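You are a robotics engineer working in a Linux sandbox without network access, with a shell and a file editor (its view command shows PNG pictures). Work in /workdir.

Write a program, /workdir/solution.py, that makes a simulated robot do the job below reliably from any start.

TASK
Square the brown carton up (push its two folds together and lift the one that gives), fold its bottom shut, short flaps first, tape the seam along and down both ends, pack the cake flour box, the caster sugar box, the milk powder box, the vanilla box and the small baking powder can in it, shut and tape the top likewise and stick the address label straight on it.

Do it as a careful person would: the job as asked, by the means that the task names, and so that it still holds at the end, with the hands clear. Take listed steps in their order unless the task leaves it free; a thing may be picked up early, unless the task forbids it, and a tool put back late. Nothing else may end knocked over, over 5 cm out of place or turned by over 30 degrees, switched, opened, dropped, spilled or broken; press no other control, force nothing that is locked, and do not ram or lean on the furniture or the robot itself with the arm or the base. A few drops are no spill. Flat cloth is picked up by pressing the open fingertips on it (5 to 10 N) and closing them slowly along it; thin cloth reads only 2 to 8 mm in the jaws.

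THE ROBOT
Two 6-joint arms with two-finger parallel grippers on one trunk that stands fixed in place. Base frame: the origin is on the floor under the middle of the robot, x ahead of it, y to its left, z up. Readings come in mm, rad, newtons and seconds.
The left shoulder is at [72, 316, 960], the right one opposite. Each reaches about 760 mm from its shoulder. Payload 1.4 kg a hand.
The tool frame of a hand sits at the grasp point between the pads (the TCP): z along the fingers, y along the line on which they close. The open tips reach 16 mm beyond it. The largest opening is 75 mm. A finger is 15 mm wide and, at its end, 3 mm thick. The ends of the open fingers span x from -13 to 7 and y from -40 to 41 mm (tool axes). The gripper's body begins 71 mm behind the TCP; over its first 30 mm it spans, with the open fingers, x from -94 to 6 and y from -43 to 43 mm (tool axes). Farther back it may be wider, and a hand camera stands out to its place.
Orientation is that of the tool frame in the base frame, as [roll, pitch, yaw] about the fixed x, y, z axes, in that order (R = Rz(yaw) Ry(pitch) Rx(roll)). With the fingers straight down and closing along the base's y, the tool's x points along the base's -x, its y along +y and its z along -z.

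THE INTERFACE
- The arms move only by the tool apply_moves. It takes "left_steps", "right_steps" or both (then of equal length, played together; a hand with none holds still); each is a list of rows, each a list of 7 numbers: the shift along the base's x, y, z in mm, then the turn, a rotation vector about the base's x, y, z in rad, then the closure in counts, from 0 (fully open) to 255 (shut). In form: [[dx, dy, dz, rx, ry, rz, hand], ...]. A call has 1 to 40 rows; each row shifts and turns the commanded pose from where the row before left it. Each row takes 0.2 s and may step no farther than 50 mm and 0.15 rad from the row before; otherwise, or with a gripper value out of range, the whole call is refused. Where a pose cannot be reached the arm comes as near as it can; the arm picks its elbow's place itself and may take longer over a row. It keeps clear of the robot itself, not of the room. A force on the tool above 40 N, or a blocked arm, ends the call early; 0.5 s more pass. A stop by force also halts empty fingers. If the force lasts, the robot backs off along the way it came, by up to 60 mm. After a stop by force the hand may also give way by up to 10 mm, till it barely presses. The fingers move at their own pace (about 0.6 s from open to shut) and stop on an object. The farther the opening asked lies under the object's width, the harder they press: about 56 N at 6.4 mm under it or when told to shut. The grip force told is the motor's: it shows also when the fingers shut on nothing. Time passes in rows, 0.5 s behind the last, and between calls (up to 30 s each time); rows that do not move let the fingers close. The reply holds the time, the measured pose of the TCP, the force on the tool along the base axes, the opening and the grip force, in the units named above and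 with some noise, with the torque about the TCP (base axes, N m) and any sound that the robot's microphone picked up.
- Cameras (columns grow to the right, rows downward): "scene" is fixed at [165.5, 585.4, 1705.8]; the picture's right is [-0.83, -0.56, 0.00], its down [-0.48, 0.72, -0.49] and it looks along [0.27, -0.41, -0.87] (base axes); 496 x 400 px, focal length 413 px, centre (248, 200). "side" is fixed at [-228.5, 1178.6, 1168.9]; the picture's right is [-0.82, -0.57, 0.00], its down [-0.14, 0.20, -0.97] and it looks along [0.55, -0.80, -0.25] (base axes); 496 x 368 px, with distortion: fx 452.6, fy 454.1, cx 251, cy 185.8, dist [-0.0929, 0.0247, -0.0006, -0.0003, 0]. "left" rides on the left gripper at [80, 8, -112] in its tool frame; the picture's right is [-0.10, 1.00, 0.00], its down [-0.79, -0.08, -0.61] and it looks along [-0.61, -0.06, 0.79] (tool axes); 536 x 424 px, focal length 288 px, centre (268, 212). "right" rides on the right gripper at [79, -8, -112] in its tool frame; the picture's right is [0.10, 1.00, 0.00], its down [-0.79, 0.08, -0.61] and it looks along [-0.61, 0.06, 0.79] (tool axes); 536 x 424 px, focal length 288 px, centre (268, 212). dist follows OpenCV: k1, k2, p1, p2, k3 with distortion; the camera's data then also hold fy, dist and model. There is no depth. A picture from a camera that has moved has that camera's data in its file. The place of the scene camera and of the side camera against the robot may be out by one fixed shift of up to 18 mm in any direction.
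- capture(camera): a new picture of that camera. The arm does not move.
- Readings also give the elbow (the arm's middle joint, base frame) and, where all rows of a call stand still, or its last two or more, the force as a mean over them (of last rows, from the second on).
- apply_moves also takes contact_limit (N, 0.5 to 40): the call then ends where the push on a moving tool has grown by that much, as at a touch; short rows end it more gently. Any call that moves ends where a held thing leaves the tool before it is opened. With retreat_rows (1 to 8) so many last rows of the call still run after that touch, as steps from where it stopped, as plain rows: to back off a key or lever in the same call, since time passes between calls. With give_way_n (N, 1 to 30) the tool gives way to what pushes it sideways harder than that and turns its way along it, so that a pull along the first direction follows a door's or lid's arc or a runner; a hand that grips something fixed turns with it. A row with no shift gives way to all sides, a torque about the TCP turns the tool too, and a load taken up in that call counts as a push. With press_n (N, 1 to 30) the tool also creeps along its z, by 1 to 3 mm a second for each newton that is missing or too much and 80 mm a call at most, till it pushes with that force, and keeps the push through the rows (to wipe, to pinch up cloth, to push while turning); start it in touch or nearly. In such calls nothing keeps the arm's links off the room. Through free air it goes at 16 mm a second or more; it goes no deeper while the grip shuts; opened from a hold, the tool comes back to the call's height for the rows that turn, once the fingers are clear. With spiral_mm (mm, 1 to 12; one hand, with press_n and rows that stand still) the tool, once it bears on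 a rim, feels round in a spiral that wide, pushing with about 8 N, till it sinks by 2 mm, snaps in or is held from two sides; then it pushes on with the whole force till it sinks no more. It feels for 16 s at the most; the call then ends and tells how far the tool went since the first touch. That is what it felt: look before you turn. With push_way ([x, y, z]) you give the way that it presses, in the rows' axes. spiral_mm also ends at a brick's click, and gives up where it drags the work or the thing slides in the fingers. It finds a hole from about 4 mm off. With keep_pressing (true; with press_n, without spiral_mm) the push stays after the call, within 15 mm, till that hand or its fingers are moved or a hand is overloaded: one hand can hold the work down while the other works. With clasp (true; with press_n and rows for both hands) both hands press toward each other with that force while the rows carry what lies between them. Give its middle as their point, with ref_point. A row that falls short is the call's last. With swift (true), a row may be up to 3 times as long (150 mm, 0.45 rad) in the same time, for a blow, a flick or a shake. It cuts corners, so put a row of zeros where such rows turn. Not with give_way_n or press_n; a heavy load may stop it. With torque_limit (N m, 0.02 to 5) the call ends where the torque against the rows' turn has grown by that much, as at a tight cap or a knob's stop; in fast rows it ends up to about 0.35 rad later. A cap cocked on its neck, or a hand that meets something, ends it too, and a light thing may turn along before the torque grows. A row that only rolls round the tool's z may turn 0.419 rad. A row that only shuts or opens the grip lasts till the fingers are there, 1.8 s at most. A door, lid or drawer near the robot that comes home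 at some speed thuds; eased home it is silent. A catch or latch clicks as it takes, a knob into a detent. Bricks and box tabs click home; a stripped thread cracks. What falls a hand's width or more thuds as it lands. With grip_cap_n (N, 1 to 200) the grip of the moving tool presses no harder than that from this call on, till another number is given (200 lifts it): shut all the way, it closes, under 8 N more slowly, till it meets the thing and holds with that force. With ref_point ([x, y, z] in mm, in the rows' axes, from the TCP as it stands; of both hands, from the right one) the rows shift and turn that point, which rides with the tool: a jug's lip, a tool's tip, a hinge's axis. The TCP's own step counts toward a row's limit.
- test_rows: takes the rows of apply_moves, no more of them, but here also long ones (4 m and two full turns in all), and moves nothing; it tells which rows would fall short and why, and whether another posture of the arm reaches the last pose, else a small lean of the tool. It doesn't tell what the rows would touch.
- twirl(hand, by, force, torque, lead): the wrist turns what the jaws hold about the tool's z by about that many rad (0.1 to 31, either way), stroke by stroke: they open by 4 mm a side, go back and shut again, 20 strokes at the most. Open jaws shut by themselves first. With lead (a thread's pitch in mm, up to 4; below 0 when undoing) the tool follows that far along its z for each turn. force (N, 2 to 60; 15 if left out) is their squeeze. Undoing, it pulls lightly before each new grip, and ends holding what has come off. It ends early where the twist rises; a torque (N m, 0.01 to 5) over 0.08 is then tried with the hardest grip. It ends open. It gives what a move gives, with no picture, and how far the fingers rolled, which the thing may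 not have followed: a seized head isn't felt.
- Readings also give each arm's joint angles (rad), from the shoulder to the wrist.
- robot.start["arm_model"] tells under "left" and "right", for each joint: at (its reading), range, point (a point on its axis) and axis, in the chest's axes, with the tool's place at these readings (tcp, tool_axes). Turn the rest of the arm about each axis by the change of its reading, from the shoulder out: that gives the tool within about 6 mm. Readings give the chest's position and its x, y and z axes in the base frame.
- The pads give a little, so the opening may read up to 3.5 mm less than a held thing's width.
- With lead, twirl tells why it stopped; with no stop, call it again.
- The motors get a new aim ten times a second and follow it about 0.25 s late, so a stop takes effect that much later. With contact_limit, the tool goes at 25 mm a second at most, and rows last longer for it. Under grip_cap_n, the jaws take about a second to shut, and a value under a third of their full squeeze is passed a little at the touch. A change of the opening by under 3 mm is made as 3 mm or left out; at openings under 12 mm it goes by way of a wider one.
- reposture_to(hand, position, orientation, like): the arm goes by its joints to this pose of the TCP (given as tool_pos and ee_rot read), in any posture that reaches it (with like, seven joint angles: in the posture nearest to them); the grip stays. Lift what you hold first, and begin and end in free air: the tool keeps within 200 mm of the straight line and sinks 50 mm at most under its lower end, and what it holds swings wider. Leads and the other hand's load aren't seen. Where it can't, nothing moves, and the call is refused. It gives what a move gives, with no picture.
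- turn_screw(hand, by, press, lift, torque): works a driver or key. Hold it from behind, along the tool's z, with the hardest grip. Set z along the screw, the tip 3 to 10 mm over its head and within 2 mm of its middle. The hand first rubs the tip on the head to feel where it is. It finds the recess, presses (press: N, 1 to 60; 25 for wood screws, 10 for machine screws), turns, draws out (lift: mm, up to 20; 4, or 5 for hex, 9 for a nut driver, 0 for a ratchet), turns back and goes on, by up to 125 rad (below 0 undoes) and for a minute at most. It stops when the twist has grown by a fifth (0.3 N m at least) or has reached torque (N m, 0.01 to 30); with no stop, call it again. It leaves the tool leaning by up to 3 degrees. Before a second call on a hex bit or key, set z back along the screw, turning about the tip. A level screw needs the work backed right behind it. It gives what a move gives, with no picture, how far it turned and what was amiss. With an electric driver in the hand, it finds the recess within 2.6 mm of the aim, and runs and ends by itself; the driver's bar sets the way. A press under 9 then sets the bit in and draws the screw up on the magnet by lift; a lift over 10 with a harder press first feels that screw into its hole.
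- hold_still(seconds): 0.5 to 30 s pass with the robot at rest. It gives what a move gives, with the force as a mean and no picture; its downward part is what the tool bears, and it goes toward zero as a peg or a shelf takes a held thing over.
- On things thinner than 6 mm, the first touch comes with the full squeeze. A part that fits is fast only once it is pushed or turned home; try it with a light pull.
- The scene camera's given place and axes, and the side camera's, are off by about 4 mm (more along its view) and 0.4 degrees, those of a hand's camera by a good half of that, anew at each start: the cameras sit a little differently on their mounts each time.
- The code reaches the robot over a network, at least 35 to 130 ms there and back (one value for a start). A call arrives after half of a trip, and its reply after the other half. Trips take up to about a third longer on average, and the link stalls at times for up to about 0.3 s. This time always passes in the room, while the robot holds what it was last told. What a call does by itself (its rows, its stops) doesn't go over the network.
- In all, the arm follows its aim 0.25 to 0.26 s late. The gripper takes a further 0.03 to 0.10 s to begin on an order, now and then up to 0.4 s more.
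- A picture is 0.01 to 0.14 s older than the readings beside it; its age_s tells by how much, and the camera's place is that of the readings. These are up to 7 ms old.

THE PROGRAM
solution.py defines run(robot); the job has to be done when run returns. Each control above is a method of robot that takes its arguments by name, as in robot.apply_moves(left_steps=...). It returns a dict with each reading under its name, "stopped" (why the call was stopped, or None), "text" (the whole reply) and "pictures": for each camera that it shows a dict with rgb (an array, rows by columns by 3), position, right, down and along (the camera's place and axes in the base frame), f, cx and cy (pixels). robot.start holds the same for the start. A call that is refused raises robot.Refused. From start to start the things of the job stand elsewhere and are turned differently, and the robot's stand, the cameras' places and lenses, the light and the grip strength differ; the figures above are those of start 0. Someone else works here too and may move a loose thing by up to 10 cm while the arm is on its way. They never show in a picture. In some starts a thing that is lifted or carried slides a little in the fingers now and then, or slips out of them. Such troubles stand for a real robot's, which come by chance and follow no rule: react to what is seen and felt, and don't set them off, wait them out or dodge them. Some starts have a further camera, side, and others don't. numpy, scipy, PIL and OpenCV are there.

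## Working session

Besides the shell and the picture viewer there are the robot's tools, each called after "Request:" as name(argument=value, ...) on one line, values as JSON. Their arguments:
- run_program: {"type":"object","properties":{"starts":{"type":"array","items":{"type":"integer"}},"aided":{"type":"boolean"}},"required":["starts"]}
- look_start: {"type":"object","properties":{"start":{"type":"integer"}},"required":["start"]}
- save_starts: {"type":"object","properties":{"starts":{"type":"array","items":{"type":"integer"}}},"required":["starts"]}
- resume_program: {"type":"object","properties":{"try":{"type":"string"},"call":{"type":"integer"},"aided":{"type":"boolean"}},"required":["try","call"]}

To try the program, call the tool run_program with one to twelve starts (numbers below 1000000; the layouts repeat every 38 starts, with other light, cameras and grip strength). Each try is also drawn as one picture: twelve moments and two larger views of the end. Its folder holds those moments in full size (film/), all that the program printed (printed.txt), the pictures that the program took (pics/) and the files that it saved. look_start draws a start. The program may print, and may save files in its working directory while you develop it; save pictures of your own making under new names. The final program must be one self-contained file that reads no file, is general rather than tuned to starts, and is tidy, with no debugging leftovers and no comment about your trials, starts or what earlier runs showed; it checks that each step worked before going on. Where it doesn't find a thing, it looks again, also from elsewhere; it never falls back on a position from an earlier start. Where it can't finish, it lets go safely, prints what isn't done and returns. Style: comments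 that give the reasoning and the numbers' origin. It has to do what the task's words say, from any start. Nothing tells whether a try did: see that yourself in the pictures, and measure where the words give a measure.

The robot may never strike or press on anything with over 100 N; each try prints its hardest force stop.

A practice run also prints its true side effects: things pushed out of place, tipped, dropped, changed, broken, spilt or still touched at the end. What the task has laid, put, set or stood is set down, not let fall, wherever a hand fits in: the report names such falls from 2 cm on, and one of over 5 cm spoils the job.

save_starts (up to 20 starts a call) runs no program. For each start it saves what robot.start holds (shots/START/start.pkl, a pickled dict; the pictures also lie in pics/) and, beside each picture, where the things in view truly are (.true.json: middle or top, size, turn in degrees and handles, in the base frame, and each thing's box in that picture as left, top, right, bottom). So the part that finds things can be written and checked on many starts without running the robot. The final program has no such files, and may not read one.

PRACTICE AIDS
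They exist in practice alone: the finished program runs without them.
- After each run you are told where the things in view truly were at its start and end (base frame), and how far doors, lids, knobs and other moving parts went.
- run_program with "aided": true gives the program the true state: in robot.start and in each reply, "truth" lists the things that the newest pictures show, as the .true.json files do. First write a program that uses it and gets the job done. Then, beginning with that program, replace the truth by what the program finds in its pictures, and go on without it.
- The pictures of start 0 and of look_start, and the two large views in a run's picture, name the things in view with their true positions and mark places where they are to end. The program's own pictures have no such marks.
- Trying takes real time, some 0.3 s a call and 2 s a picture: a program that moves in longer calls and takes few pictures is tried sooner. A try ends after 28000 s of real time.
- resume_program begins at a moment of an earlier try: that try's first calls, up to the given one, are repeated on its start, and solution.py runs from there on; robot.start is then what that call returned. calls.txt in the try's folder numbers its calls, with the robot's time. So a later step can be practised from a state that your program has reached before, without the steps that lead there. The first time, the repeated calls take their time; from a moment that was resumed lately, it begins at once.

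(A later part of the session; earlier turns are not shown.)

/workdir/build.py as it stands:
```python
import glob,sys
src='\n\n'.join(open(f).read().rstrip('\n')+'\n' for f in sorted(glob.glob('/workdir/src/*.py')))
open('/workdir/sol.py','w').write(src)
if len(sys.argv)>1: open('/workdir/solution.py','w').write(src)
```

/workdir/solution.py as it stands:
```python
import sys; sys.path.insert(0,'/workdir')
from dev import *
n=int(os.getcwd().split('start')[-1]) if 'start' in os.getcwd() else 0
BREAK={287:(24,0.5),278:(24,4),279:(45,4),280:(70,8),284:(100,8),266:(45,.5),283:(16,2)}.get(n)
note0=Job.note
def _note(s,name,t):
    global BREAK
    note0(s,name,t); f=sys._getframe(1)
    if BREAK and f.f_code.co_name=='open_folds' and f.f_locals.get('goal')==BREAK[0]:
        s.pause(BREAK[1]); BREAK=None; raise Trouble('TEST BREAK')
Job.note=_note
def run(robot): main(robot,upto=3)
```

Request:
run_program(starts=[276,286,287,278,279,280,284,266,283], aided=true)

```text
start 276: the program ran to its end; ended at 169 s after 83 calls; force stops 0; side effects: none; picture: runs/104_start276/film.png
truly, at the start (base frame, mm): brown carton middle [501.0, 2.0, 742.0], turned -90.0 degrees; cake flour box middle [638.0, 292.0, 764.0], turned -91.0 degrees; brown carton inside top [456.0, 2.0, 818.0], turned -90.0 degrees; caster sugar box middle [553.0, 293.0, 761.0], turned -91.0 degrees; milk powder box middle [477.0, 339.0, 759.0], turned -91.0 degrees; vanilla box middle [409.0, 335.0, 758.0], turned -91.0 degrees; small baking powder can middle [443.0, 237.0, 764.0], turned -91.0 degrees; address label middle [482.0, -496.0, 823.0], turned -86.0 degrees; label feeder middle [508.0, -495.0, 785.0], turned -86.0 degrees; brown carton right bottom flap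 middle [417.0, -184.0, 744.0], turned to -0.0 degrees (shut 90.0, open 0.0); tape board middle [562.0, -419.0, 744.0], turned -86.0 degrees; red tape gun middle [561.0, -344.0, 777.0], turned 4.0 degrees; brown carton back bottom flap middle [413.0, -149.0, 751.0], turned to 0.0 degrees (shut 90.0, open 0.0); brown carton back wall middle [502.0, -148.0, 751.0], turned to 178.0 degrees (shut 90.0, open 0.0); white goods tray middle [528.0, 294.0, 746.0], turned -91.0 degrees
truly, at the end (base frame, mm): brown carton middle [509.0, 10.0, 742.0], turned -92.0 degrees; cake flour box middle [638.0, 292.0, 764.0], turned -91.0 degrees; brown carton inside top [464.0, 12.0, 818.0], turned -92.0 degrees; caster sugar box middle [553.0, 293.0, 761.0], turned -91.0 degrees; milk powder box middle [477.0, 339.0, 759.0], turned -91.0 degrees; vanilla box middle [409.0, 335.0, 758.0], turned -91.0 degrees; small baking powder can middle [443.0, 237.0, 764.0], turned -91.0 degrees; address label middle [482.0, -496.0, 823.0], turned -86.0 degrees; brown carton back bottom flap middle [420.0, 19.0, 895.0], turned to 0.0 degrees (shut 90.0, open 0.0); brown carton back wall middle [509.0, 16.0, 895.0], turned to 87.7 degrees (shut 90.0, open 0.0); brown carton right bottom flap middle [420.0, -96.0, 819.0], turned to 0.0 degrees (shut 90.0, open 0.0); brown carton left bottom flap middle [427.0, 127.0, 819.0], turned to 1.2 degrees (shut 90.0, open 0.0); brown carton right wall middle [505.0, -98.0, 819.0], turned to 92.3 degrees (shut 90.0, open 0.0); brown carton back top flap middle [598.0, 13.0, 895.0], turned to 0.0 degrees (shut 90.0, open 0.0); brown carton left wall middle [512.0, 125.0, 819.0], turned to 92.3 degrees (shut 90.0, open 0.0); brown carton right top flap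 middle [590.0, -101.0, 819.0], turned to 0.0 degrees (shut 90.0, open 0.0)
truly, parts that move: brown carton right bottom flap turns from 90 (shut) to 0 (open) degrees: -0 at the start, -0 to -0 on the way, 0 at the end; brown carton back bottom flap turns from 90 (shut) to 0 (open) degrees: 0 at the start, 0 to 0 on the way, 0 at the end; brown carton back wall turns from 90 (shut) to 0 (open) degrees: 178 at the start, 45 to 178 on the way, 87.7 at the end; brown carton right wall turns from 90 (shut) to 0 (open) degrees: 2 at the start, 2 to 135 on the way, 92.3 at the end; brown carton left bottom flap turns from 90 (shut) to 0 (open) degrees: 0 at the start, 0 to 5.1 on the way, 1.2 at the end; brown carton front bottom flap turns from 90 (shut) to 0 (open) degrees: 0 at the start, 0 to 0 on the way, 0 at the end; brown carton left wall turns from 90 (shut) to 0 (open) degrees: 2 at the start, 2 to 135 on the way, 92.3 at the end; brown carton back top flap turns from 90 (shut) to 0 (open) degrees: 0 at the start, 0 to 0 on the way, 0 at the end

start 286: the program ran to its end; ended at 180 s after 87 calls; force stops 0; side effects: none; picture: runs/104_start286/film.png
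truly, at the start (base frame, mm): brown carton middle [415.0, 173.0, 742.0], turned -99.0 degrees; cake flour box middle [505.0, 425.0, 764.0], turned -90.0 degrees; brown carton inside top [371.0, 181.0, 818.0], turned -99.0 degrees; caster sugar box middle [420.0, 425.0, 761.0], turned -90.0 degrees; milk powder box middle [343.0, 470.0, 759.0], turned -90.0 degrees; vanilla box middle [275.0, 465.0, 758.0], turned -90.0 degrees; small baking powder can middle [310.0, 367.0, 764.0], turned -90.0 degrees; address label middle [320.0, -359.0, 823.0], turned -90.0 degrees; brown carton back bottom flap middle [303.0, 40.0, 751.0], turned to 0.0 degrees (shut 90.0, open 0.0); brown carton back wall middle [390.0, 25.0, 751.0], turned to 178.0 degrees (shut 90.0, open 0.0); brown carton front bottom flap middle [328.0, 188.0, 742.0], turned to 0.0 degrees (shut 90.0, open 0.0); brown carton back top flap middle [478.0, 11.0, 751.0], turned to 0.0 degrees (shut 90.0, open 0.0); brown carton left bottom flap middle [337.0, 222.0, 748.0], turned to 0.0 degrees (shut 90.0, open 0.0); brown carton left wall middle [421.0, 208.0, 748.0], turned to 2.0 degrees (shut 90.0, open 0.0); red tape gun middle [409.0, -212.0, 777.0], turned 0.0 degrees; white goods tray middle [395.0, 425.0, 746.0], turned -90.0 degrees
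truly, at the end (base frame, mm): brown carton middle [416.0, 176.0, 742.0], turned -100.0 degrees; cake flour box middle [505.0, 425.0, 764.0], turned -90.0 degrees; brown carton inside top [372.0, 184.0, 818.0], turned -100.0 degrees; caster sugar box middle [420.0, 425.0, 761.0], turned -90.0 degrees; milk powder box middle [343.0, 470.0, 759.0], turned -90.0 degrees; vanilla box middle [275.0, 465.0, 758.0], turned -90.0 degrees; small baking powder can middle [309.0, 368.0, 764.0], turned -90.0 degrees; address label middle [320.0, -359.0, 823.0], turned -90.0 degrees; brown carton back bottom flap middle [330.0, 197.0, 895.0], turned to -0.0 degrees (shut 90.0, open 0.0); brown carton back wall middle [417.0, 182.0, 895.0], turned to 87.7 degrees (shut 90.0, open 0.0); brown carton right bottom flap middle [314.0, 83.0, 819.0], turned to 0.0 degrees (shut 90.0, open 0.0); brown carton right wall middle [398.0, 69.0, 819.0], turned to 92.3 degrees (shut 90.0, open 0.0); brown carton back top flap middle [505.0, 168.0, 895.0], turned to 0.0 degrees (shut 90.0, open 0.0); brown carton right top flap middle [482.0, 55.0, 819.0], turned to 0.0 degrees (shut 90.0, open 0.0); brown carton left bottom flap middle [352.0, 303.0, 819.0], turned to 1.4 degrees (shut 90.0, open 0.0); brown carton left wall middle [435.0, 290.0, 819.0], turned to 92.3 degrees (shut 90.0, open 0.0)
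truly, parts that move: brown carton back bottom flap turns from 90 (shut) to 0 (open) degrees: 0 at the start, 0 to 0 on the way, -0 at the end; brown carton back wall turns from 90 (shut) to 0 (open) degrees: 178 at the start, 45 to 178 on the way, 87.7 at the end; brown carton front bottom flap turns from 90 (shut) to 0 (open) degrees: 0 at the start, 0 to 0 on the way, 0 at the end; brown carton back top flap turns from 90 (shut) to 0 (open) degrees: 0 at the start, 0 to 0 on the way, 0 at the end; brown carton left bottom flap turns from 90 (shut) to 0 (open) degrees: 0 at the start, 0 to 2.4 on the way, 1.4 at the end; brown carton left wall turns from 90 (shut) to 0 (open) degrees: 2 at the start, 2 to 135 on the way, 92.3 at the end; brown carton left top flap turns from 90 (shut) to 0 (open) degrees: 0 at the start, 0 to 0 on the way, 0 at the end; brown carton right wall turns from 90 (shut) to 0 (open) degrees: 2 at the start, 2 to 135 on the way, 92.3 at the end

start 287: the program ran to its end; ended at 236 s after 125 calls; force stops 0; side effects: none; picture: runs/104_start287/film.png
truly, at the start (base frame, mm): brown carton middle [507.0, 59.0, 742.0], turned -90.0 degrees; cake flour box middle [460.0, 320.0, 764.0], turned 172.0 degrees; brown carton inside top [462.0, 59.0, 818.0], turned -90.0 degrees; caster sugar box middle [471.0, 404.0, 761.0], turned 172.0 degrees; milk powder box middle [526.0, 475.0, 759.0], turned 172.0 degrees; vanilla box middle [531.0, 543.0, 758.0], turned 172.0 degrees; small baking powder can middle [429.0, 521.0, 764.0], turned 172.0 degrees; address label middle [469.0, -452.0, 823.0], turned -91.0 degrees; label feeder middle [495.0, -453.0, 785.0], turned -91.0 degrees; tape board middle [556.0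, -382.0, 744.0], turned -91.0 degrees; red tape gun middle [561.0, -306.0, 777.0], turned -1.0 degrees; brown carton right bottom flap middle [421.0, -125.0, 744.0], turned to -0.0 degrees (shut 90.0, open 0.0); brown carton back bottom flap middle [417.0, -90.0, 751.0], turned to 0.0 degrees (shut 90.0, open 0.0); white goods tray middle [475.0, 429.0, 746.0], turned 172.0 degrees; brown carton back wall middle [506.0, -91.0, 751.0], turned to 178.0 degrees (shut 90.0, open 0.0)
truly, at the end (base frame, mm): brown carton middle [539.0, 76.0, 742.0], turned -103.0 degrees; cake flour box middle [460.0, 320.0, 764.0], turned 172.0 degrees; brown carton inside top [496.0, 87.0, 818.0], turned -103.0 degrees; caster sugar box middle [471.0, 404.0, 761.0], turned 172.0 degrees; milk powder box middle [526.0, 475.0, 759.0], turned 172.0 degrees; vanilla box middle [531.0, 543.0, 758.0], turned 172.0 degrees; small baking powder can middle [429.0, 521.0, 764.0], turned 172.0 degrees; address label middle [469.0, -452.0, 823.0], turned -91.0 degrees; brown carton back bottom flap middle [454.0, 103.0, 895.0], turned to 0.0 degrees (shut 90.0, open 0.0); brown carton right bottom flap middle [432.0, -10.0, 819.0], turned to 0.3 degrees (shut 90.0, open 0.0); brown carton back wall middle [541.0, 82.0, 895.0], turned to 87.7 degrees (shut 90.0, open 0.0); brown carton right wall middle [514.0, -30.0, 819.0], turned to 92.3 degrees (shut 90.0, open 0.0); brown carton left bottom flap middle [483.0, 207.0, 819.0], turned to 0.7 degrees (shut 90.0, open 0.0); brown carton right top flap middle [597.0, -49.0, 819.0], turned to 0.1 degrees (shut 90.0, open 0.0); brown carton back top flap middle [627.0, 62.0, 895.0], turned to -0.0 degrees (shut 90.0, open 0.0); brown carton left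 wall middle [566.0, 188.0, 819.0], turned to 92.3 degrees (shut 90.0, open 0.0)
truly, parts that move: brown carton right bottom flap turns from 90 (shut) to 0 (open) degrees: -0 at the start, -0 to 0.3 on the way, 0.3 at the end; brown carton back bottom flap turns from 90 (shut) to 0 (open) degrees: 0 at the start, 0 to 0 on the way, 0 at the end; brown carton back wall turns from 90 (shut) to 0 (open) degrees: 178 at the start, 45 to 178 on the way, 87.7 at the end; brown carton left bottom flap turns from 90 (shut) to 0 (open) degrees: 0 at the start, -0.1 to 0.7 on the way, 0.7 at the end; brown carton right wall turns from 90 (shut) to 0 (open) degrees: 2 at the start, 2 to 135 on the way, 92.3 at the end; brown carton front bottom flap turns from 90 (shut) to 0 (open) degrees: 0 at the start, 0 to 0.6 on the way, 0.4 at the end; brown carton left wall turns from 90 (shut) to 0 (open) degrees: 2 at the start, 2 to 135 on the way, 92.3 at the end; brown carton back top flap turns from 90 (shut) to 0 (open) degrees: 0 at the start, 0 to 0 on the way, -0 at the end

start 278: the program ran to its end; ended at 229 s after 114 calls; force stops 0; side effects: none; picture: runs/104_start278/film.png
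truly, at the start (base frame, mm): brown carton middle [452.0, 27.0, 742.0], turned -88.0 degrees; cake flour box middle [555.0, 275.0, 764.0], turned -90.0 degrees; brown carton inside top [407.0, 26.0, 818.0], turned -88.0 degrees; caster sugar box middle [470.0, 275.0, 761.0], turned -90.0 degrees; milk powder box middle [393.0, 320.0, 759.0], turned -90.0 degrees; vanilla box middle [325.0, 315.0, 758.0], turned -90.0 degrees; small baking powder can middle [360.0, 217.0, 764.0], turned -90.0 degrees; address label middle [398.0, -553.0, 823.0], turned -85.0 degrees; white goods tray middle [445.0, 275.0, 746.0], turned -90.0 degrees; brown carton back bottom flap middle [368.0, -126.0, 751.0], turned to 0.0 degrees (shut 90.0, open 0.0); brown carton front bottom flap middle [363.0, 24.0, 742.0], turned to 0.0 degrees (shut 90.0, open 0.0); brown carton left bottom flap middle [366.0, 59.0, 748.0], turned to 0.0 degrees (shut 90.0, open 0.0); brown carton left wall middle [451.0, 63.0, 748.0], turned to 2.0 degrees (shut 90.0, open 0.0); brown carton back wall middle [457.0, -122.0, 751.0], turned to 178.0 degrees (shut 90.0, open 0.0); brown carton right wall middle [459.0, -158.0, 744.0], turned to 2.0 degrees (shut 90.0, open 0.0); brown carton left top flap middle [536.0, 66.0, 748.0], turned to 0.0 degrees (shut 90.0, open 0.0)
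truly, at the end (base frame, mm): brown carton middle [468.0, 42.0, 742.0], turned -90.0 degrees; cake flour box middle [555.0, 275.0, 764.0], turned -90.0 degrees; brown carton inside top [423.0, 42.0, 818.0], turned -90.0 degrees; caster sugar box middle [470.0, 275.0, 761.0], turned -90.0 degrees; milk powder box middle [393.0, 320.0, 759.0], turned -90.0 degrees; vanilla box middle [325.0, 315.0, 758.0], turned -90.0 degrees; small baking powder can middle [360.0, 218.0, 764.0], turned -90.0 degrees; address label middle [398.0, -553.0, 823.0], turned -85.0 degrees; brown carton back bottom flap middle [379.0, 48.0, 895.0], turned to 0.1 degrees (shut 90.0, open 0.0); brown carton back wall middle [468.0, 48.0, 895.0], turned to 87.8 degrees (shut 90.0, open 0.0); brown carton right bottom flap middle [383.0, -67.0, 819.0], turned to -0.1 degrees (shut 90.0, open 0.0); brown carton left bottom flap middle [383.0, 156.0, 819.0], turned to 1.3 degrees (shut 90.0, open 0.0); brown carton right wall middle [468.0, -67.0, 819.0], turned to 92.2 degrees (shut 90.0, open 0.0); brown carton back top flap middle [557.0, 48.0, 895.0], turned to -0.1 degrees (shut 90.0, open 0.0); brown carton left wall middle [468.0, 157.0, 819.0], turned to 92.2 degrees (shut 90.0, open 0.0); brown carton right top flap middle [553.0, -67.0, 819.0], turned to -0.0 degrees (shut 90.0, open 0.0)
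truly, parts that move: brown carton back bottom flap turns from 90 (shut) to 0 (open) degrees: 0 at the start, 0 to 0.1 on the way, 0.1 at the end; brown carton front bottom flap turns from 90 (shut) to 0 (open) degrees: 0 at the start, 0 to 0.4 on the way, 0.4 at the end; brown carton left bottom flap turns from 90 (shut) to 0 (open) degrees: 0 at the start, 0 to 2.1 on the way, 1.3 at the end; brown carton left wall turns from 90 (shut) to 0 (open) degrees: 2 at the start, 2 to 135 on the way, 92.2 at the end; brown carton back wall turns from 90 (shut) to 0 (open) degrees: 178 at the start, 45 to 178 on the way, 87.8 at the end; brown carton right wall turns from 90 (shut) to 0 (open) degrees: 2 at the start, 2 to 135 on the way, 92.2 at the end; brown carton left top flap turns from 90 (shut) to 0 (open) degrees: 0 at the start, 0 to 0 on the way, 0 at the end; brown carton right bottom flap turns from 90 (shut) to 0 (open) degrees: -0 at the start, -0.1 to -0 on the way, -0.1 at the end

start 279: the program ran to its end; ended at 304 s after 149 calls; force stops 0; side effects: none; picture: runs/104_start279/film.png
truly, at the start (base frame, mm): brown carton middle [495.0, 93.0, 742.0], turned -85.0 degrees; cake flour box middle [605.0, 375.0, 764.0], turned -90.0 degrees; brown carton inside top [450.0, 89.0, 818.0], turned -85.0 degrees; caster sugar box middle [520.0, 375.0, 761.0], turned -90.0 degrees; milk powder box middle [443.0, 420.0, 759.0], turned -90.0 degrees; vanilla box middle [375.0, 415.0, 758.0], turned -90.0 degrees; small baking powder can middle [410.0, 317.0, 764.0], turned -90.0 degrees; address label middle [409.0, -441.0, 823.0], turned -87.0 degrees; brown carton back bottom flap middle [418.0, -64.0, 751.0], turned to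 0.0 degrees (shut 90.0, open 0.0); brown carton right bottom flap middle [425.0, -99.0, 744.0], turned to -0.0 degrees (shut 90.0, open 0.0); brown carton front bottom flap middle [406.0, 85.0, 742.0], turned to 0.0 degrees (shut 90.0, open 0.0); brown carton left bottom flap middle [407.0, 121.0, 748.0], turned to 0.0 degrees (shut 90.0, open 0.0); brown carton back wall middle [507.0, -57.0, 751.0], turned to 178.0 degrees (shut 90.0, open 0.0); brown carton right wall middle [509.0, -92.0, 744.0], turned to 2.0 degrees (shut 90.0, open 0.0); brown carton left wall middle [492.0, 128.0, 748.0], turned to 2.0 degrees (shut 90.0, open 0.0); white goods tray middle [495.0, 375.0, 746.0], turned -90.0 degrees
truly, at the end (base frame, mm): brown carton middle [486.0, 132.0, 742.0], turned -87.0 degrees; cake flour box middle [605.0, 375.0, 764.0], turned -90.0 degrees; brown carton inside top [442.0, 129.0, 818.0], turned -87.0 degrees; caster sugar box middle [520.0, 375.0, 761.0], turned -90.0 degrees; milk powder box middle [443.0, 420.0, 759.0], turned -90.0 degrees; vanilla box middle [375.0, 415.0, 758.0], turned -90.0 degrees; small baking powder can middle [410.0, 317.0, 764.0], turned -90.0 degrees; address label middle [409.0, -441.0, 823.0], turned -87.0 degrees; brown carton back bottom flap middle [397.0, 133.0, 895.0], turned to 0.2 degrees (shut 90.0, open 0.0); brown carton right bottom flap middle [408.0, 19.0, 818.0], turned to 0.6 degrees (shut 90.0, open 0.0); brown carton back wall middle [486.0, 138.0, 895.0], turned to 87.5 degrees (shut 90.0, open 0.0); brown carton right wall middle [493.0, 23.0, 819.0], turned to 92.5 degrees (shut 90.0, open 0.0); brown carton left bottom flap middle [395.0, 242.0, 819.0], turned to -0.6 degrees (shut 90.0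, open 0.0); brown carton back top flap middle [574.0, 144.0, 895.0], turned to -0.0 degrees (shut 90.0, open 0.0); brown carton left wall middle [479.0, 247.0, 819.0], turned to 92.5 degrees (shut 90.0, open 0.0); brown carton right top flap middle [577.0, 29.0, 819.0], turned to 0.0 degrees (shut 90.0, open 0.0)
truly, parts that move: brown carton back bottom flap turns from 90 (shut) to 0 (open) degrees: 0 at the start, 0 to 0.2 on the way, 0.2 at the end; brown carton right bottom flap turns from 90 (shut) to 0 (open) degrees: -0 at the start, -0 to 0.7 on the way, 0.6 at the end; brown carton front bottom flap turns from 90 (shut) to 0 (open) degrees: 0 at the start, 0 to 1.2 on the way, 1 at the end; brown carton left bottom flap turns from 90 (shut) to 0 (open) degrees: 0 at the start, -0.7 to 0 on the way, -0.6 at the end; brown carton back wall turns from 90 (shut) to 0 (open) degrees: 178 at the start, 45 to 178 on the way, 87.5 at the end; brown carton right wall turns from 90 (shut) to 0 (open) degrees: 2 at the start, 2 to 135 on the way, 92.5 at the end; brown carton left wall turns from 90 (shut) to 0 (open) degrees: 2 at the start, 2 to 135 on the way, 92.5 at the end; brown carton left top flap turns from 90 (shut) to 0 (open) degrees: 0 at the start, 0 to 1.3 on the way, 1.3 at the end

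start 280: the program ran to its end; ended at 254 s after 120 calls; force stops 0; side effects: none; picture: runs/104_start280/film.png
truly, at the start (base frame, mm): brown carton middle [470.0, 124.0, 742.0], turned -118.0 degrees; cake flour box middle [544.0, 418.0, 764.0], turned -89.0 degrees; brown carton inside top [431.0, 145.0, 818.0], turned -118.0 degrees; caster sugar box middle [459.0, 416.0, 761.0], turned -89.0 degrees; milk powder box middle [381.0, 459.0, 759.0], turned -89.0 degrees; vanilla box middle [314.0, 453.0, 758.0], turned -89.0 degrees; small baking powder can middle [351.0, 355.0, 764.0], turned -89.0 degrees; address label middle [403.0, -424.0, 823.0], turned -78.0 degrees; label feeder middle [428.0, -418.0, 785.0], turned -78.0 degrees; tape board middle [470.0, -335.0, 744.0], turned -78.0 degrees; white goods tray middle [434.0, 415.0, 746.0], turned -89.0 degrees; red tape gun middle [457.0, -261.0, 777.0], turned 12.0 degrees; brown carton left bottom flap middle [411.0, 195.0, 748.0], turned to 0.0 degrees (shut 90.0, open 0.0); brown carton front bottom flap middle [392.0, 166.0, 742.0], turned to 0.0 degrees (shut 90.0, open 0.0); brown carton left wall middle [486.0, 155.0, 748.0], turned to 2.0 degrees (shut 90.0, open 0.0); brown carton right top flap middle [459.0, -79.0, 744.0], turned to -0.0 degrees (shut 90.0, open 0.0)
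truly, at the end (base frame, mm): brown carton middle [468.0, 176.0, 742.0], turned -93.0 degrees; cake flour box middle [544.0, 418.0, 764.0], turned -89.0 degrees; brown carton inside top [424.0, 178.0, 818.0], turned -93.0 degrees; caster sugar box middle [459.0, 416.0, 761.0], turned -89.0 degrees; milk powder box middle [381.0, 459.0, 759.0], turned -89.0 degrees; vanilla box middle [314.0, 453.0, 758.0], turned -89.0 degrees; small baking powder can middle [350.0, 357.0, 764.0], turned -89.0 degrees; address label middle [403.0, -424.0, 823.0], turned -78.0 degrees; brown carton back bottom flap middle [380.0, 187.0, 895.0], turned to -0.1 degrees (shut 90.0, open 0.0); brown carton right bottom flap middle [377.0, 72.0, 819.0], turned to -0.0 degrees (shut 90.0, open 0.0); brown carton back wall middle [469.0, 182.0, 895.0], turned to 87.7 degrees (shut 90.0, open 0.0); brown carton right wall middle [462.0, 67.0, 819.0], turned to 92.3 degrees (shut 90.0, open 0.0); brown carton left bottom flap middle [390.0, 295.0, 819.0], turned to 1.4 degrees (shut 90.0, open 0.0); brown carton right top flap middle [546.0, 61.0, 819.0], turned to -1.0 degrees (shut 90.0, open 0.0); brown carton back top flap middle [557.0, 177.0, 895.0], turned to 0.7 degrees (shut 90.0, open 0.0); brown carton left wall middle [475.0, 290.0, 819.0], turned to 92.3 degrees (shut 90.0, open 0.0)
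truly, parts that move: brown carton left bottom flap turns from 90 (shut) to 0 (open) degrees: 0 at the start, 0 to 2.4 on the way, 1.4 at the end; brown carton front bottom flap turns from 90 (shut) to 0 (open) degrees: 0 at the start, 0 to 0.2 on the way, 0.2 at the end; brown carton left wall turns from 90 (shut) to 0 (open) degrees: 2 at the start, 2 to 135 on the way, 92.3 at the end; brown carton right top flap turns from 90 (shut) to 0 (open) degrees: -0 at the start, -1 to -0 on the way, -1 at the end; brown carton left top flap turns from 90 (shut) to 0 (open) degrees: 0 at the start, 0 to 0 on the way, 0 at the end; brown carton back bottom flap turns from 90 (shut) to 0 (open) degrees: 0 at the start, -0.1 to 0 on the way, -0.1 at the end; brown carton right bottom flap turns from 90 (shut) to 0 (open) degrees: -0 at the start, -0 to -0 on the way, -0 at the end; brown carton right wall turns from 90 (shut) to 0 (open) degrees: 2 at the start, 2 to 135 on the way, 92.3 at the end

start 284: the program ran to its end; ended at 268 s after 123 calls; force stops 0; side effects: none; picture: runs/104_start284/film.png
truly, at the start (base frame, mm): brown carton middle [338.0, 49.0, 742.0], turned -96.0 degrees; cake flour box middle [307.0, 325.0, 764.0], turned -178.0 degrees; brown carton inside top [294.0, 53.0, 818.0], turned -96.0 degrees; caster sugar box middle [304.0, 410.0, 761.0], turned -178.0 degrees; milk powder box middle [346.0, 489.0, 759.0], turned -178.0 degrees; vanilla box middle [338.0, 557.0, 758.0], turned -178.0 degrees; small baking powder can middle [242.0, 518.0, 764.0], turned -178.0 degrees; address label middle [320.0, -459.0, 823.0], turned -90.0 degrees; brown carton left bottom flap middle [257.0, 92.0, 748.0], turned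 to 0.0 degrees (shut 90.0, open 0.0); brown carton front bottom flap middle [250.0, 58.0, 742.0], turned to 0.0 degrees (shut 90.0, open 0.0); brown carton left wall middle [341.0, 84.0, 748.0], turned to 2.0 degrees (shut 90.0, open 0.0); white goods tray middle [303.0, 435.0, 746.0], turned -178.0 degrees; brown carton back bottom flap middle [235.0, -91.0, 751.0], turned to 0.0 degrees (shut 90.0, open 0.0); brown carton left top flap middle [426.0, 76.0, 748.0], turned to 0.0 degrees (shut 90.0, open 0.0); brown carton back wall middle [323.0, -100.0, 751.0], turned to 178.0 degrees (shut 90.0, open 0.0); brown carton front top flap middle [426.0, 40.0, 742.0], turned to 0.0 degrees (shut 90.0, open 0.0)
truly, at the end (base frame, mm): brown carton middle [389.0, 106.0, 742.0], turned -95.0 degrees; cake flour box middle [307.0, 325.0, 764.0], turned -178.0 degrees; brown carton inside top [345.0, 110.0, 818.0], turned -95.0 degrees; caster sugar box middle [304.0, 410.0, 761.0], turned -178.0 degrees; milk powder box middle [346.0, 489.0, 759.0], turned -178.0 degrees; vanilla box middle [338.0, 557.0, 758.0], turned -178.0 degrees; small baking powder can middle [242.0, 518.0, 764.0], turned -178.0 degrees; address label middle [320.0, -459.0, 823.0], turned -90.0 degrees; brown carton back bottom flap middle [301.0, 120.0, 895.0], turned to 0.0 degrees (shut 90.0, open 0.0); brown carton back wall middle [390.0, 112.0, 895.0], turned to 87.7 degrees (shut 90.0, open 0.0); brown carton right bottom flap middle [295.0, 5.0, 819.0], turned to -0.0 degrees (shut 90.0, open 0.0); brown carton right wall middle [380.0, -2.0, 819.0], turned to 92.3 degrees (shut 90.0, open 0.0); brown carton left bottom flap middle [315.0, 228.0, 819.0], turned to 0.3 degrees (shut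 90.0, open 0.0); brown carton back top flap middle [478.0, 104.0, 895.0], turned to 0.0 degrees (shut 90.0, open 0.0); brown carton right top flap middle [464.0, -10.0, 819.0], turned to -0.0 degrees (shut 90.0, open 0.0); brown carton left wall middle [399.0, 220.0, 819.0], turned to 92.3 degrees (shut 90.0, open 0.0)
truly, parts that move: brown carton left bottom flap turns from 90 (shut) to 0 (open) degrees: 0 at the start, 0 to 0.3 on the way, 0.3 at the end; brown carton front bottom flap turns from 90 (shut) to 0 (open) degrees: 0 at the start, 0 to 0 on the way, 0 at the end; brown carton left wall turns from 90 (shut) to 0 (open) degrees: 2 at the start, 2 to 135 on the way, 92.3 at the end; brown carton back bottom flap turns from 90 (shut) to 0 (open) degrees: 0 at the start, 0 to 0 on the way, 0 at the end; brown carton left top flap turns from 90 (shut) to 0 (open) degrees: 0 at the start, 0 to 0 on the way, 0 at the end; brown carton back wall turns from 90 (shut) to 0 (open) degrees: 178 at the start, 45 to 178 on the way, 87.7 at the end; brown carton front top flap turns from 90 (shut) to 0 (open) degrees: 0 at the start, 0 to 0.3 on the way, 0.3 at the end; brown carton right bottom flap turns from 90 (shut) to 0 (open) degrees: -0 at the start, -0 to -0 on the way, -0 at the end

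start 266: the program ran to its end; ended at 259 s after 137 calls; force stops 0; side effects: none; picture: runs/104_start266/film.png
truly, at the start (base frame, mm): brown carton middle [504.0, 95.0, 742.0], turned -100.0 degrees; cake flour box middle [462.0, 544.0, 764.0], turned 18.0 degrees; brown carton inside top [460.0, 103.0, 818.0], turned -100.0 degrees; caster sugar box middle [489.0, 463.0, 761.0], turned 18.0 degrees; milk powder box middle [470.0, 376.0, 759.0], turned 18.0 degrees; vanilla box middle [496.0, 313.0, 758.0], turned 18.0 degrees; small baking powder can middle [579.0, 377.0, 764.0], turned 18.0 degrees; address label middle [480.0, -429.0, 823.0], turned -81.0 degrees; brown carton back bottom flap middle [390.0, -37.0, 751.0], turned to 0.0 degrees (shut 90.0, open 0.0); brown carton right bottom flap middle [388.0, -72.0, 744.0], turned to -0.0 degrees (shut 90.0, open 0.0); brown carton front bottom flap middle [417.0, 111.0, 742.0], turned to 0.0 degrees (shut 90.0, open 0.0); brown carton back wall middle [478.0, -52.0, 751.0], turned to 178.0 degrees (shut 90.0, open 0.0); brown carton right wall middle [471.0, -87.0, 744.0], turned to 2.0 degrees (shut 90.0, open 0.0); brown carton left bottom flap middle [427.0, 145.0, 748.0], turned to 0.0 degrees (shut 90.0, open 0.0); brown carton left wall middle [510.0, 130.0, 748.0], turned to 2.0 degrees (shut 90.0, open 0.0); brown carton back top flap middle [565.0, -68.0, 751.0], turned to 0.0 degrees (shut 90.0, open 0.0)
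truly, at the end (base frame, mm): brown carton middle [504.0, 130.0, 742.0], turned -90.0 degrees; cake flour box middle [462.0, 544.0, 764.0], turned 18.0 degrees; brown carton inside top [459.0, 130.0, 818.0], turned -90.0 degrees; caster sugar box middle [489.0, 463.0, 761.0], turned 18.0 degrees; milk powder box middle [470.0, 376.0, 759.0], turned 18.0 degrees; vanilla box middle [495.0, 316.0, 758.0], turned 16.0 degrees; small baking powder can middle [579.0, 377.0, 764.0], turned 18.0 degrees; address label middle [480.0, -429.0, 823.0], turned -81.0 degrees; brown carton back bottom flap middle [415.0, 136.0, 895.0], turned to 0.1 degrees (shut 90.0, open 0.0); brown carton right bottom flap middle [419.0, 21.0, 818.0], turned to 0.5 degrees (shut 90.0, open 0.0); brown carton back wall middle [504.0, 137.0, 895.0], turned to 87.5 degrees (shut 90.0, open 0.0); brown carton right wall middle [504.0, 21.0, 819.0], turned to 92.5 degrees (shut 90.0, open 0.0); brown carton left bottom flap middle [418.0, 245.0, 819.0], turned to 0.1 degrees (shut 90.0, open 0.0); brown carton right top flap middle [589.0, 22.0, 819.0], turned to -0.1 degrees (shut 90.0, open 0.0); brown carton back top flap middle [592.0, 137.0, 895.0], turned to 0.1 degrees (shut 90.0, open 0.0); brown carton left wall middle [503.0, 245.0, 819.0], turned to 92.5 degrees (shut 90.0, open 0.0)
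truly, parts that move: brown carton back bottom flap turns from 90 (shut) to 0 (open) degrees: 0 at the start, 0 to 0.1 on the way, 0.1 at the end; brown carton right bottom flap turns from 90 (shut) to 0 (open) degrees: -0 at the start, -0 to 0.5 on the way, 0.5 at the end; brown carton front bottom flap turns from 90 (shut) to 0 (open) degrees: 0 at the start, 0 to 0.9 on the way, 0.9 at the end; brown carton back wall turns from 90 (shut) to 0 (open) degrees: 178 at the start, 45 to 178 on the way, 87.5 at the end; brown carton right wall turns from 90 (shut) to 0 (open) degrees: 2 at the start, 2 to 135 on the way, 92.5 at the end; brown carton left bottom flap turns from 90 (shut) to 0 (open) degrees: 0 at the start, -0.1 to 0.1 on the way, 0.1 at the end; brown carton left wall turns from 90 (shut) to 0 (open) degrees: 2 at the start, 2 to 135 on the way, 92.5 at the end; brown carton back top flap turns from 90 (shut) to 0 (open) degrees: 0 at the start, 0 to 0.1 on the way, 0.1 at the end

start 283: the program ran to its end; ended at 341 s after 162 calls; force stops 0; side effects: none; picture: runs/104_start283/film.png
truly, at the start (base frame, mm): brown carton middle [502.0, 124.0, 742.0], turned -91.0 degrees; cake flour box middle [475.0, 328.0, 764.0], turned -177.0 degrees; brown carton inside top [458.0, 125.0, 818.0], turned -91.0 degrees; caster sugar box middle [470.0, 412.0, 761.0], turned -177.0 degrees; milk powder box middle [510.0, 492.0, 759.0], turned -177.0 degrees; vanilla box middle [501.0, 560.0, 758.0], turned -177.0 degrees; small baking powder can middle [405.0, 519.0, 764.0], turned -177.0 degrees; address label middle [431.0, -364.0, 823.0], turned -87.0 degrees; label feeder middle [457.0, -363.0, 785.0], turned -87.0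 degrees; tape board middle [512.0, -288.0, 744.0], turned -87.0 degrees; red tape gun middle [511.0, -213.0, 777.0], turned 3.0 degrees; brown carton right bottom flap middle [413.0, -59.0, 744.0], turned to -0.0 degrees (shut 90.0, open 0.0); white goods tray middle [468.0, 437.0, 746.0], turned -177.0 degrees; brown carton back bottom flap middle [410.0, -24.0, 751.0], turned to 0.0 degrees (shut 90.0, open 0.0); brown carton right wall middle [498.0, -61.0, 744.0], turned to 2.0 degrees (shut 90.0, open 0.0); brown carton back wall middle [499.0, -26.0, 751.0], turned to 178.0 degrees (shut 90.0, open 0.0)
truly, at the end (base frame, mm): brown carton middle [406.0, 139.0, 742.0], turned -84.0 degrees; cake flour box middle [475.0, 329.0, 764.0], turned -176.0 degrees; brown carton inside top [362.0, 134.0, 818.0], turned -84.0 degrees; caster sugar box middle [470.0, 413.0, 761.0], turned -177.0 degrees; milk powder box middle [510.0, 492.0, 759.0], turned -177.0 degrees; vanilla box middle [501.0, 560.0, 758.0], turned -177.0 degrees; small baking powder can middle [405.0, 519.0, 764.0], turned -177.0 degrees; address label middle [431.0, -364.0, 823.0], turned -87.0 degrees; brown carton back bottom flap middle [317.0, 135.0, 895.0], turned to 0.0 degrees (shut 90.0, open 0.0); brown carton back wall middle [405.0, 145.0, 895.0], turned to 87.7 degrees (shut 90.0, open 0.0); brown carton right bottom flap middle [334.0, 21.0, 819.0], turned to -0.0 degrees (shut 90.0, open 0.0); brown carton right wall middle [418.0, 31.0, 819.0], turned to 92.3 degrees (shut 90.0, open 0.0); brown carton left bottom flap middle [309.0, 243.0, 819.0], turned to 1.3 degrees (shut 90.0, open 0.0); brown carton back top flap middle [494.0, 155.0, 895.0], turned to -0.2 degrees (shut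 90.0, open 0.0); brown carton right top flap middle [503.0, 40.0, 819.0], turned to -0.0 degrees (shut 90.0, open 0.0); brown carton left wall middle [393.0, 253.0, 819.0], turned to 92.3 degrees (shut 90.0, open 0.0)
truly, parts that move: brown carton right bottom flap turns from 90 (shut) to 0 (open) degrees: -0 at the start, -0 to -0 on the way, -0 at the end; brown carton back bottom flap turns from 90 (shut) to 0 (open) degrees: 0 at the start, 0 to 0 on the way, 0 at the end; brown carton right wall turns from 90 (shut) to 0 (open) degrees: 2 at the start, 2 to 135 on the way, 92.3 at the end; brown carton back wall turns from 90 (shut) to 0 (open) degrees: 178 at the start, 45 to 178 on the way, 87.7 at the end; brown carton left bottom flap turns from 90 (shut) to 0 (open) degrees: 0 at the start, 0 to 2 on the way, 1.3 at the end; brown carton left wall turns from 90 (shut) to 0 (open) degrees: 2 at the start, 2 to 135 on the way, 92.3 at the end; brown carton front bottom flap turns from 90 (shut) to 0 (open) degrees: 0 at the start, 0 to 0.5 on the way, 0.5 at the end; brown carton left top flap turns from 90 (shut) to 0 (open) degrees: 0 at the start, 0 to 2.2 on the way, 1.4 at the end
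```

```bash
cd /workdir; for d in runs/104_*; do echo "== $d"; grep -vE "^(frame|edge|--|#.. release)" $d/log.txt | cut -c1-170; done; for d in runs/104_*; do echo -n "${d#runs/104_} "; grep -E "open_folds:(2[0-9]) " $d/moves.txt | sed -n 3p | sed -E 's/ e\[.*//; s/^[0-9]+ open_folds:[0-9]+ //' | tr '\n' ' '; grep -E "open_folds:(5[0-5]) " $d/moves.txt | sed -n '3p' | sed -E 's/^[0-9]+ open_folds:[0-9]+ //'; done
```

```text
== runs/104_start266
While trying to square the carton up: TEST BREAK.
#80 find_lying:2 carton (505,43,757) az84 sk11 0,0,0,0 m0.57/2v 10s d(-2,1,-2) r(-0,-0,0.7) sk-0 0,-0,-1,-0
   low open_folds:2 (-10, 21, 33) 0
   ! 97 open_folds:54 stopped in row 7 (right hand): the held thing left the tool; the commanded pose is now the measured one
While trying to square the carton up: stopped in row 7 (right hand): the held thing left the tool; the commanded pose is now the measured one.
#108 find_lying:2 carton (501,59,790) az84 sk41 0,0,0,0 m0.56/2v 11s d(0,3,-3) r(-0,0,-0.0) sk0 0,-0,?,-0
   low open_folds:2 (-10, 21, 33) -1
#136 find_lying:2 carton (513,123,818) az89 sk93 0,0,0,0 m0.62/2v 1s d(1,1,-1) r(-0,-0,0.2) sk0 -0,-0,?,-0
== runs/104_start276
#82 find_lying:2 carton (510,21,819) az89 sk92 0,0,0,0 m0.61/2v 1s d(2,0,0) r(0,0,0.2) sk0 -1,0,0,0
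== runs/104_start278
While trying to square the carton up: TEST BREAK.
#80 find_lying:2 carton (450,-42,754) az88 sk4 0,0,0,0 m0.61/2v 11s d(-1,-7,6) r(-0,0,0.2) sk1 -0,0,-0,-0
#113 find_lying:2 carton (458,51,820) az90 sk92 0,0,0,0 m0.61/2v 1s d(3,0,1) r(0,-0,0.3) sk0 -1,0,?,-0
== runs/104_start279
#65 find_lying:2 carton (482,36,745) az86 sk2 0,0,0,0 m0.61/2v 1s d(-0,-0,-1) r(-0,-0,0.6) sk0 0,0,0,0
While trying to square the carton up: TEST BREAK.
#93 find_lying:2 carton (467,56,759) az87 sk12 0,0,0,0 m0.61/2v 11s d(-0,-3,-1) r(-0,0,0.2) sk-1 1,-1,-1,-0
   ! 110 open_folds:54 stopped in row 4 (right hand): the held thing left the tool; the commanded pose is now the measured one
While trying to square the carton up: stopped in row 4 (right hand): the held thing left the tool; the commanded pose is now the measured one.
#121 find_lying:2 carton (493,75,785) az98 sk34 0,0,0,0 m0.63/2v 11s d(3,1,-1) r(0,-0,0.3) sk-0 1,-1,-1,-0
#148 find_lying:2 carton (473,154,818) az97 sk93 0,0,0,0 m0.65/2v 1s d(2,0,-1) r(-0,0,0.5) sk0 1,-1,?,-0
== runs/104_start280
#63 find_lying:2 carton (434,66,748) az84 sk2 0,0,0,0 m0.55/2v 1s d(-0,-4,2) r(-0,0,0.2) sk0 0,0,0,0
While trying to square the carton up: TEST BREAK.
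#91 find_lying:2 carton (445,111,779) az87 sk27 0,0,0,0 m0.59/2v 11s d(1,-2,1) r(-0,-0,0.2) sk-0 0,0,-0,0
#119 find_lying:2 carton (449,196,819) az90 sk93 0,0,0,0 m0.55/2v 1s d(2,-0,0) r(0,-0,0.2) sk1 -1,0,?,0
== runs/104_start283
#62 find_lying:2 carton (436,43,748) az93 sk2 0,0,0,0 m0.57/2v 1s d(1,-5,2) r(-0,0,0.5) sk0 0,0,0,0
   c 67 drag_flat:28 [41. 52.] d(1,-5,2) r(-0,0,0.5) sk0 0,0,0,0 the carton is not where it was
While trying to square the carton up: the carton is not where it was.
#72 find_lying:2 carton (435,50,746) az93 sk2 0,0,0,0 m0.58/2v 10s d(1,2,-0) r(-0,0,0.3) sk0 0,0,0,0
#85 find_lying:2 carton (448,59,745) az100 sk2 0,0,0,0 m0.57/2v 10s d(1,1,-1) r(-0,-0,0.2) sk0 0,?,0,0
While trying to square the carton up: TEST BREAK.
#113 find_lying:2 carton (452,69,744) az100 sk2 0,0,0,0 m0.58/2v 11s d(1,1,-2) r(0,-0,0.1) sk0 0,0,0,0
#128 find_lying:2 carton (424,57,745) az100 sk2 0,0,0,0 m0.59/2v 11s d(0,1,-1) r(-0,-0,0.2) sk0 0,0,0,0
#161 find_lying:2 carton (414,132,819) az95 sk93 0,0,0,0 m0.62/2v 11s d(2,-0,-0) r(0,-0,0.4) sk0 -1,0,?,0
== runs/104_start284
#64 find_lying:2 carton (371,-3,745) az86 sk2 0,0,0,0 m0.60/2v 1s d(-0,-1,-1) r(-0,-0,0.1) sk0 0,0,0,0
While trying to square the carton up: TEST BREAK.
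#96 find_lying:2 carton (384,48,804) az86 sk54 0,0,0,0 m0.56/2v 11s d(2,3,-0) r(0,0,0.1) sk0 -0,0,?,0
#122 find_lying:2 carton (387,111,817) az86 sk93 0,0,0,0 m0.54/2v 1s d(3,-0,-1) r(0,0,0.1) sk1 -0,0,?,0
== runs/104_start286
#86 find_lying:2 carton (408,190,817) az83 sk93 0,0,0,0 m0.56/2v 1s d(4,-0,-1) r(0,-0,0.3) sk0 -1,0,?,0
== runs/104_start287
While trying to square the carton up: TEST BREAK.
#76 find_lying:2 carton (514,-17,750) az91 sk5 0,0,0,0 m0.57/2v 10s d(-0,-2,-0) r(-0,-0,0.5) sk-0 0,-0,-1,0
#91 find_lying:2 carton (516,-16,748) az77 sk3 0,0,0,0 m0.57/2v 1s d(0,-0,1) r(-0,-0,0.4) sk-0 0,-0,-0,0
#124 find_lying:2 carton (541,70,820) az76 sk92 0,0,0,0 m0.57/2v 1s d(2,2,1) r(0,-0,0.1) sk-0 -1,-0,?,0
start266  l[512 203 742]  l[513 203 739] e[ 0 -2  4] r[-1  0  0] F[-1 15  4] w0.0 r[ 448 -152  785] e[ 6 -2  3] r[ 0 -1 -1] F[ -4 -17   0] w7.0
start276  l[471 123 740]  l[478 121 738] e[ 6 -1  5] r[ 0 -1  0] F[-4 17  4] w0.0 r[ 478 -238  773] e[-8 -2 -9] r[0 2 0] F[  2 -17  -2] w6.9
start278  l[408 148 740]  l[413 143 740] e[ 3 -2  5] r[-1  0  1] F[-5 18  6] w0.0 r[ 432 -210  783] e[1 2 3] r[1 0 0] F[  0 -18   1] w7.0
start279  l[468 228 739]  l[480 222 739] e[ 9 -2  5] r[ 0 -2  1] F[ 1 16  3] w0.0 r[ 439 -131  773] e[-9  0 -5] r[0 2 0] F[ -3 -18  -1] w7.0
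start280  l[428 257 743]  l[433 256 740] e[5 0 3] r[ 0 -1  0] F[ 2 16  6] w0.0 r[ 374 -101  765] e[-20   0 -15] r[-1  4  1] F[ -4 -17  -3] w6.9
start283  l[380 241 740]  l[389 241 738] e[7 1 4] r[ 0 -2  0] F[-4 16  2] w0.0 r[ 445 -113  784] e[1 0 1] r[0 0 0] F[  2 -17   1] w6.8
start284  l[374 188 740]  l[379 186 740] e[ 4 -1  5] r[-1 -1  0] F[-2 17  6] w0.0 r[ 343 -173  776] e[-6 -1 -3] r[0 1 0] F[ -3 -17  -1] w7.0
start286  l[407 299 739]  l[408 295 739] e[ 1 -2  5] r[-1  0  1] F[ 0 17  7] w0.0 r[358 -56 774] e[-4 -2 -5] r[-1  1  0] F[ -4 -20  -1] w6.8
start287  l[471 165 741]  l[478 162 740] e[ 4 -1  5] r[ 0 -1  0] F[-6 18  6] w0.0 r[ 477 -193  789] e[7 3 8] r[1 0 0] F[ -1 -16   0] w7.0
```

```bash
cd /workdir; export OPENBLAS_NUM_THREADS=1; python3 mock.py "[0]" 2>&1 | tail -5; python3 build.py x; cp solution.py old/solution_105.py; python3 lint.py; head -30 solution.py; grep -nE "open\(|pickle|truth|import " solution.py; df -h /workdir | tail -1
```

```text
0 e352 from 491,21,80 506,108,80 466,20,110 466,80,120 490,0,110 490,20,75 | low | near SLIDE@ready_for_short_flaps=83 SLIDE@lay_label=0 | 60s
unused []
unused members set()
unused in refined {'others', 'views'}
3126 lines; over 130: 0
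import re
from contextlib import suppress
from copy import copy
from functools import cached_property, partial
from itertools import product

import cv2
import numpy as np
from scipy.linalg import block_diag
from scipy.sparse.csgraph import dijkstra
from scipy.spatial.distance import cdist
from scipy.spatial.transform import Rotation

# ----------------------------------------------------------------------------------------------
# Geometry. Lengths in mm; a pose is (point, rotation matrix) in the base frame.
# ----------------------------------------------------------------------------------------------
X, Y, Z = np.eye(3)
LEFT, RIGHT = "left", "right"
SIDE = {LEFT: 1, RIGHT: -1}
OTHER = {LEFT: RIGHT, RIGHT: LEFT}


class Trouble(Exception):
    """A step could not be brought about; the message says which."""


def require(good, otherwise):
    if not good:
        raise Trouble(otherwise)

1:import re
2:from contextlib import suppress
3:from copy import copy
4:from functools import cached_property, partial
5:from itertools import product
7:import cv2
8:import numpy as np
9:from scipy.linalg import block_diag
10:from scipy.sparse.csgraph import dijkstra
11:from scipy.spatial.distance import cdist
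12:from scipy.spatial.transform import Rotation
/dev/vda        252G   14G   68G  17% /
```

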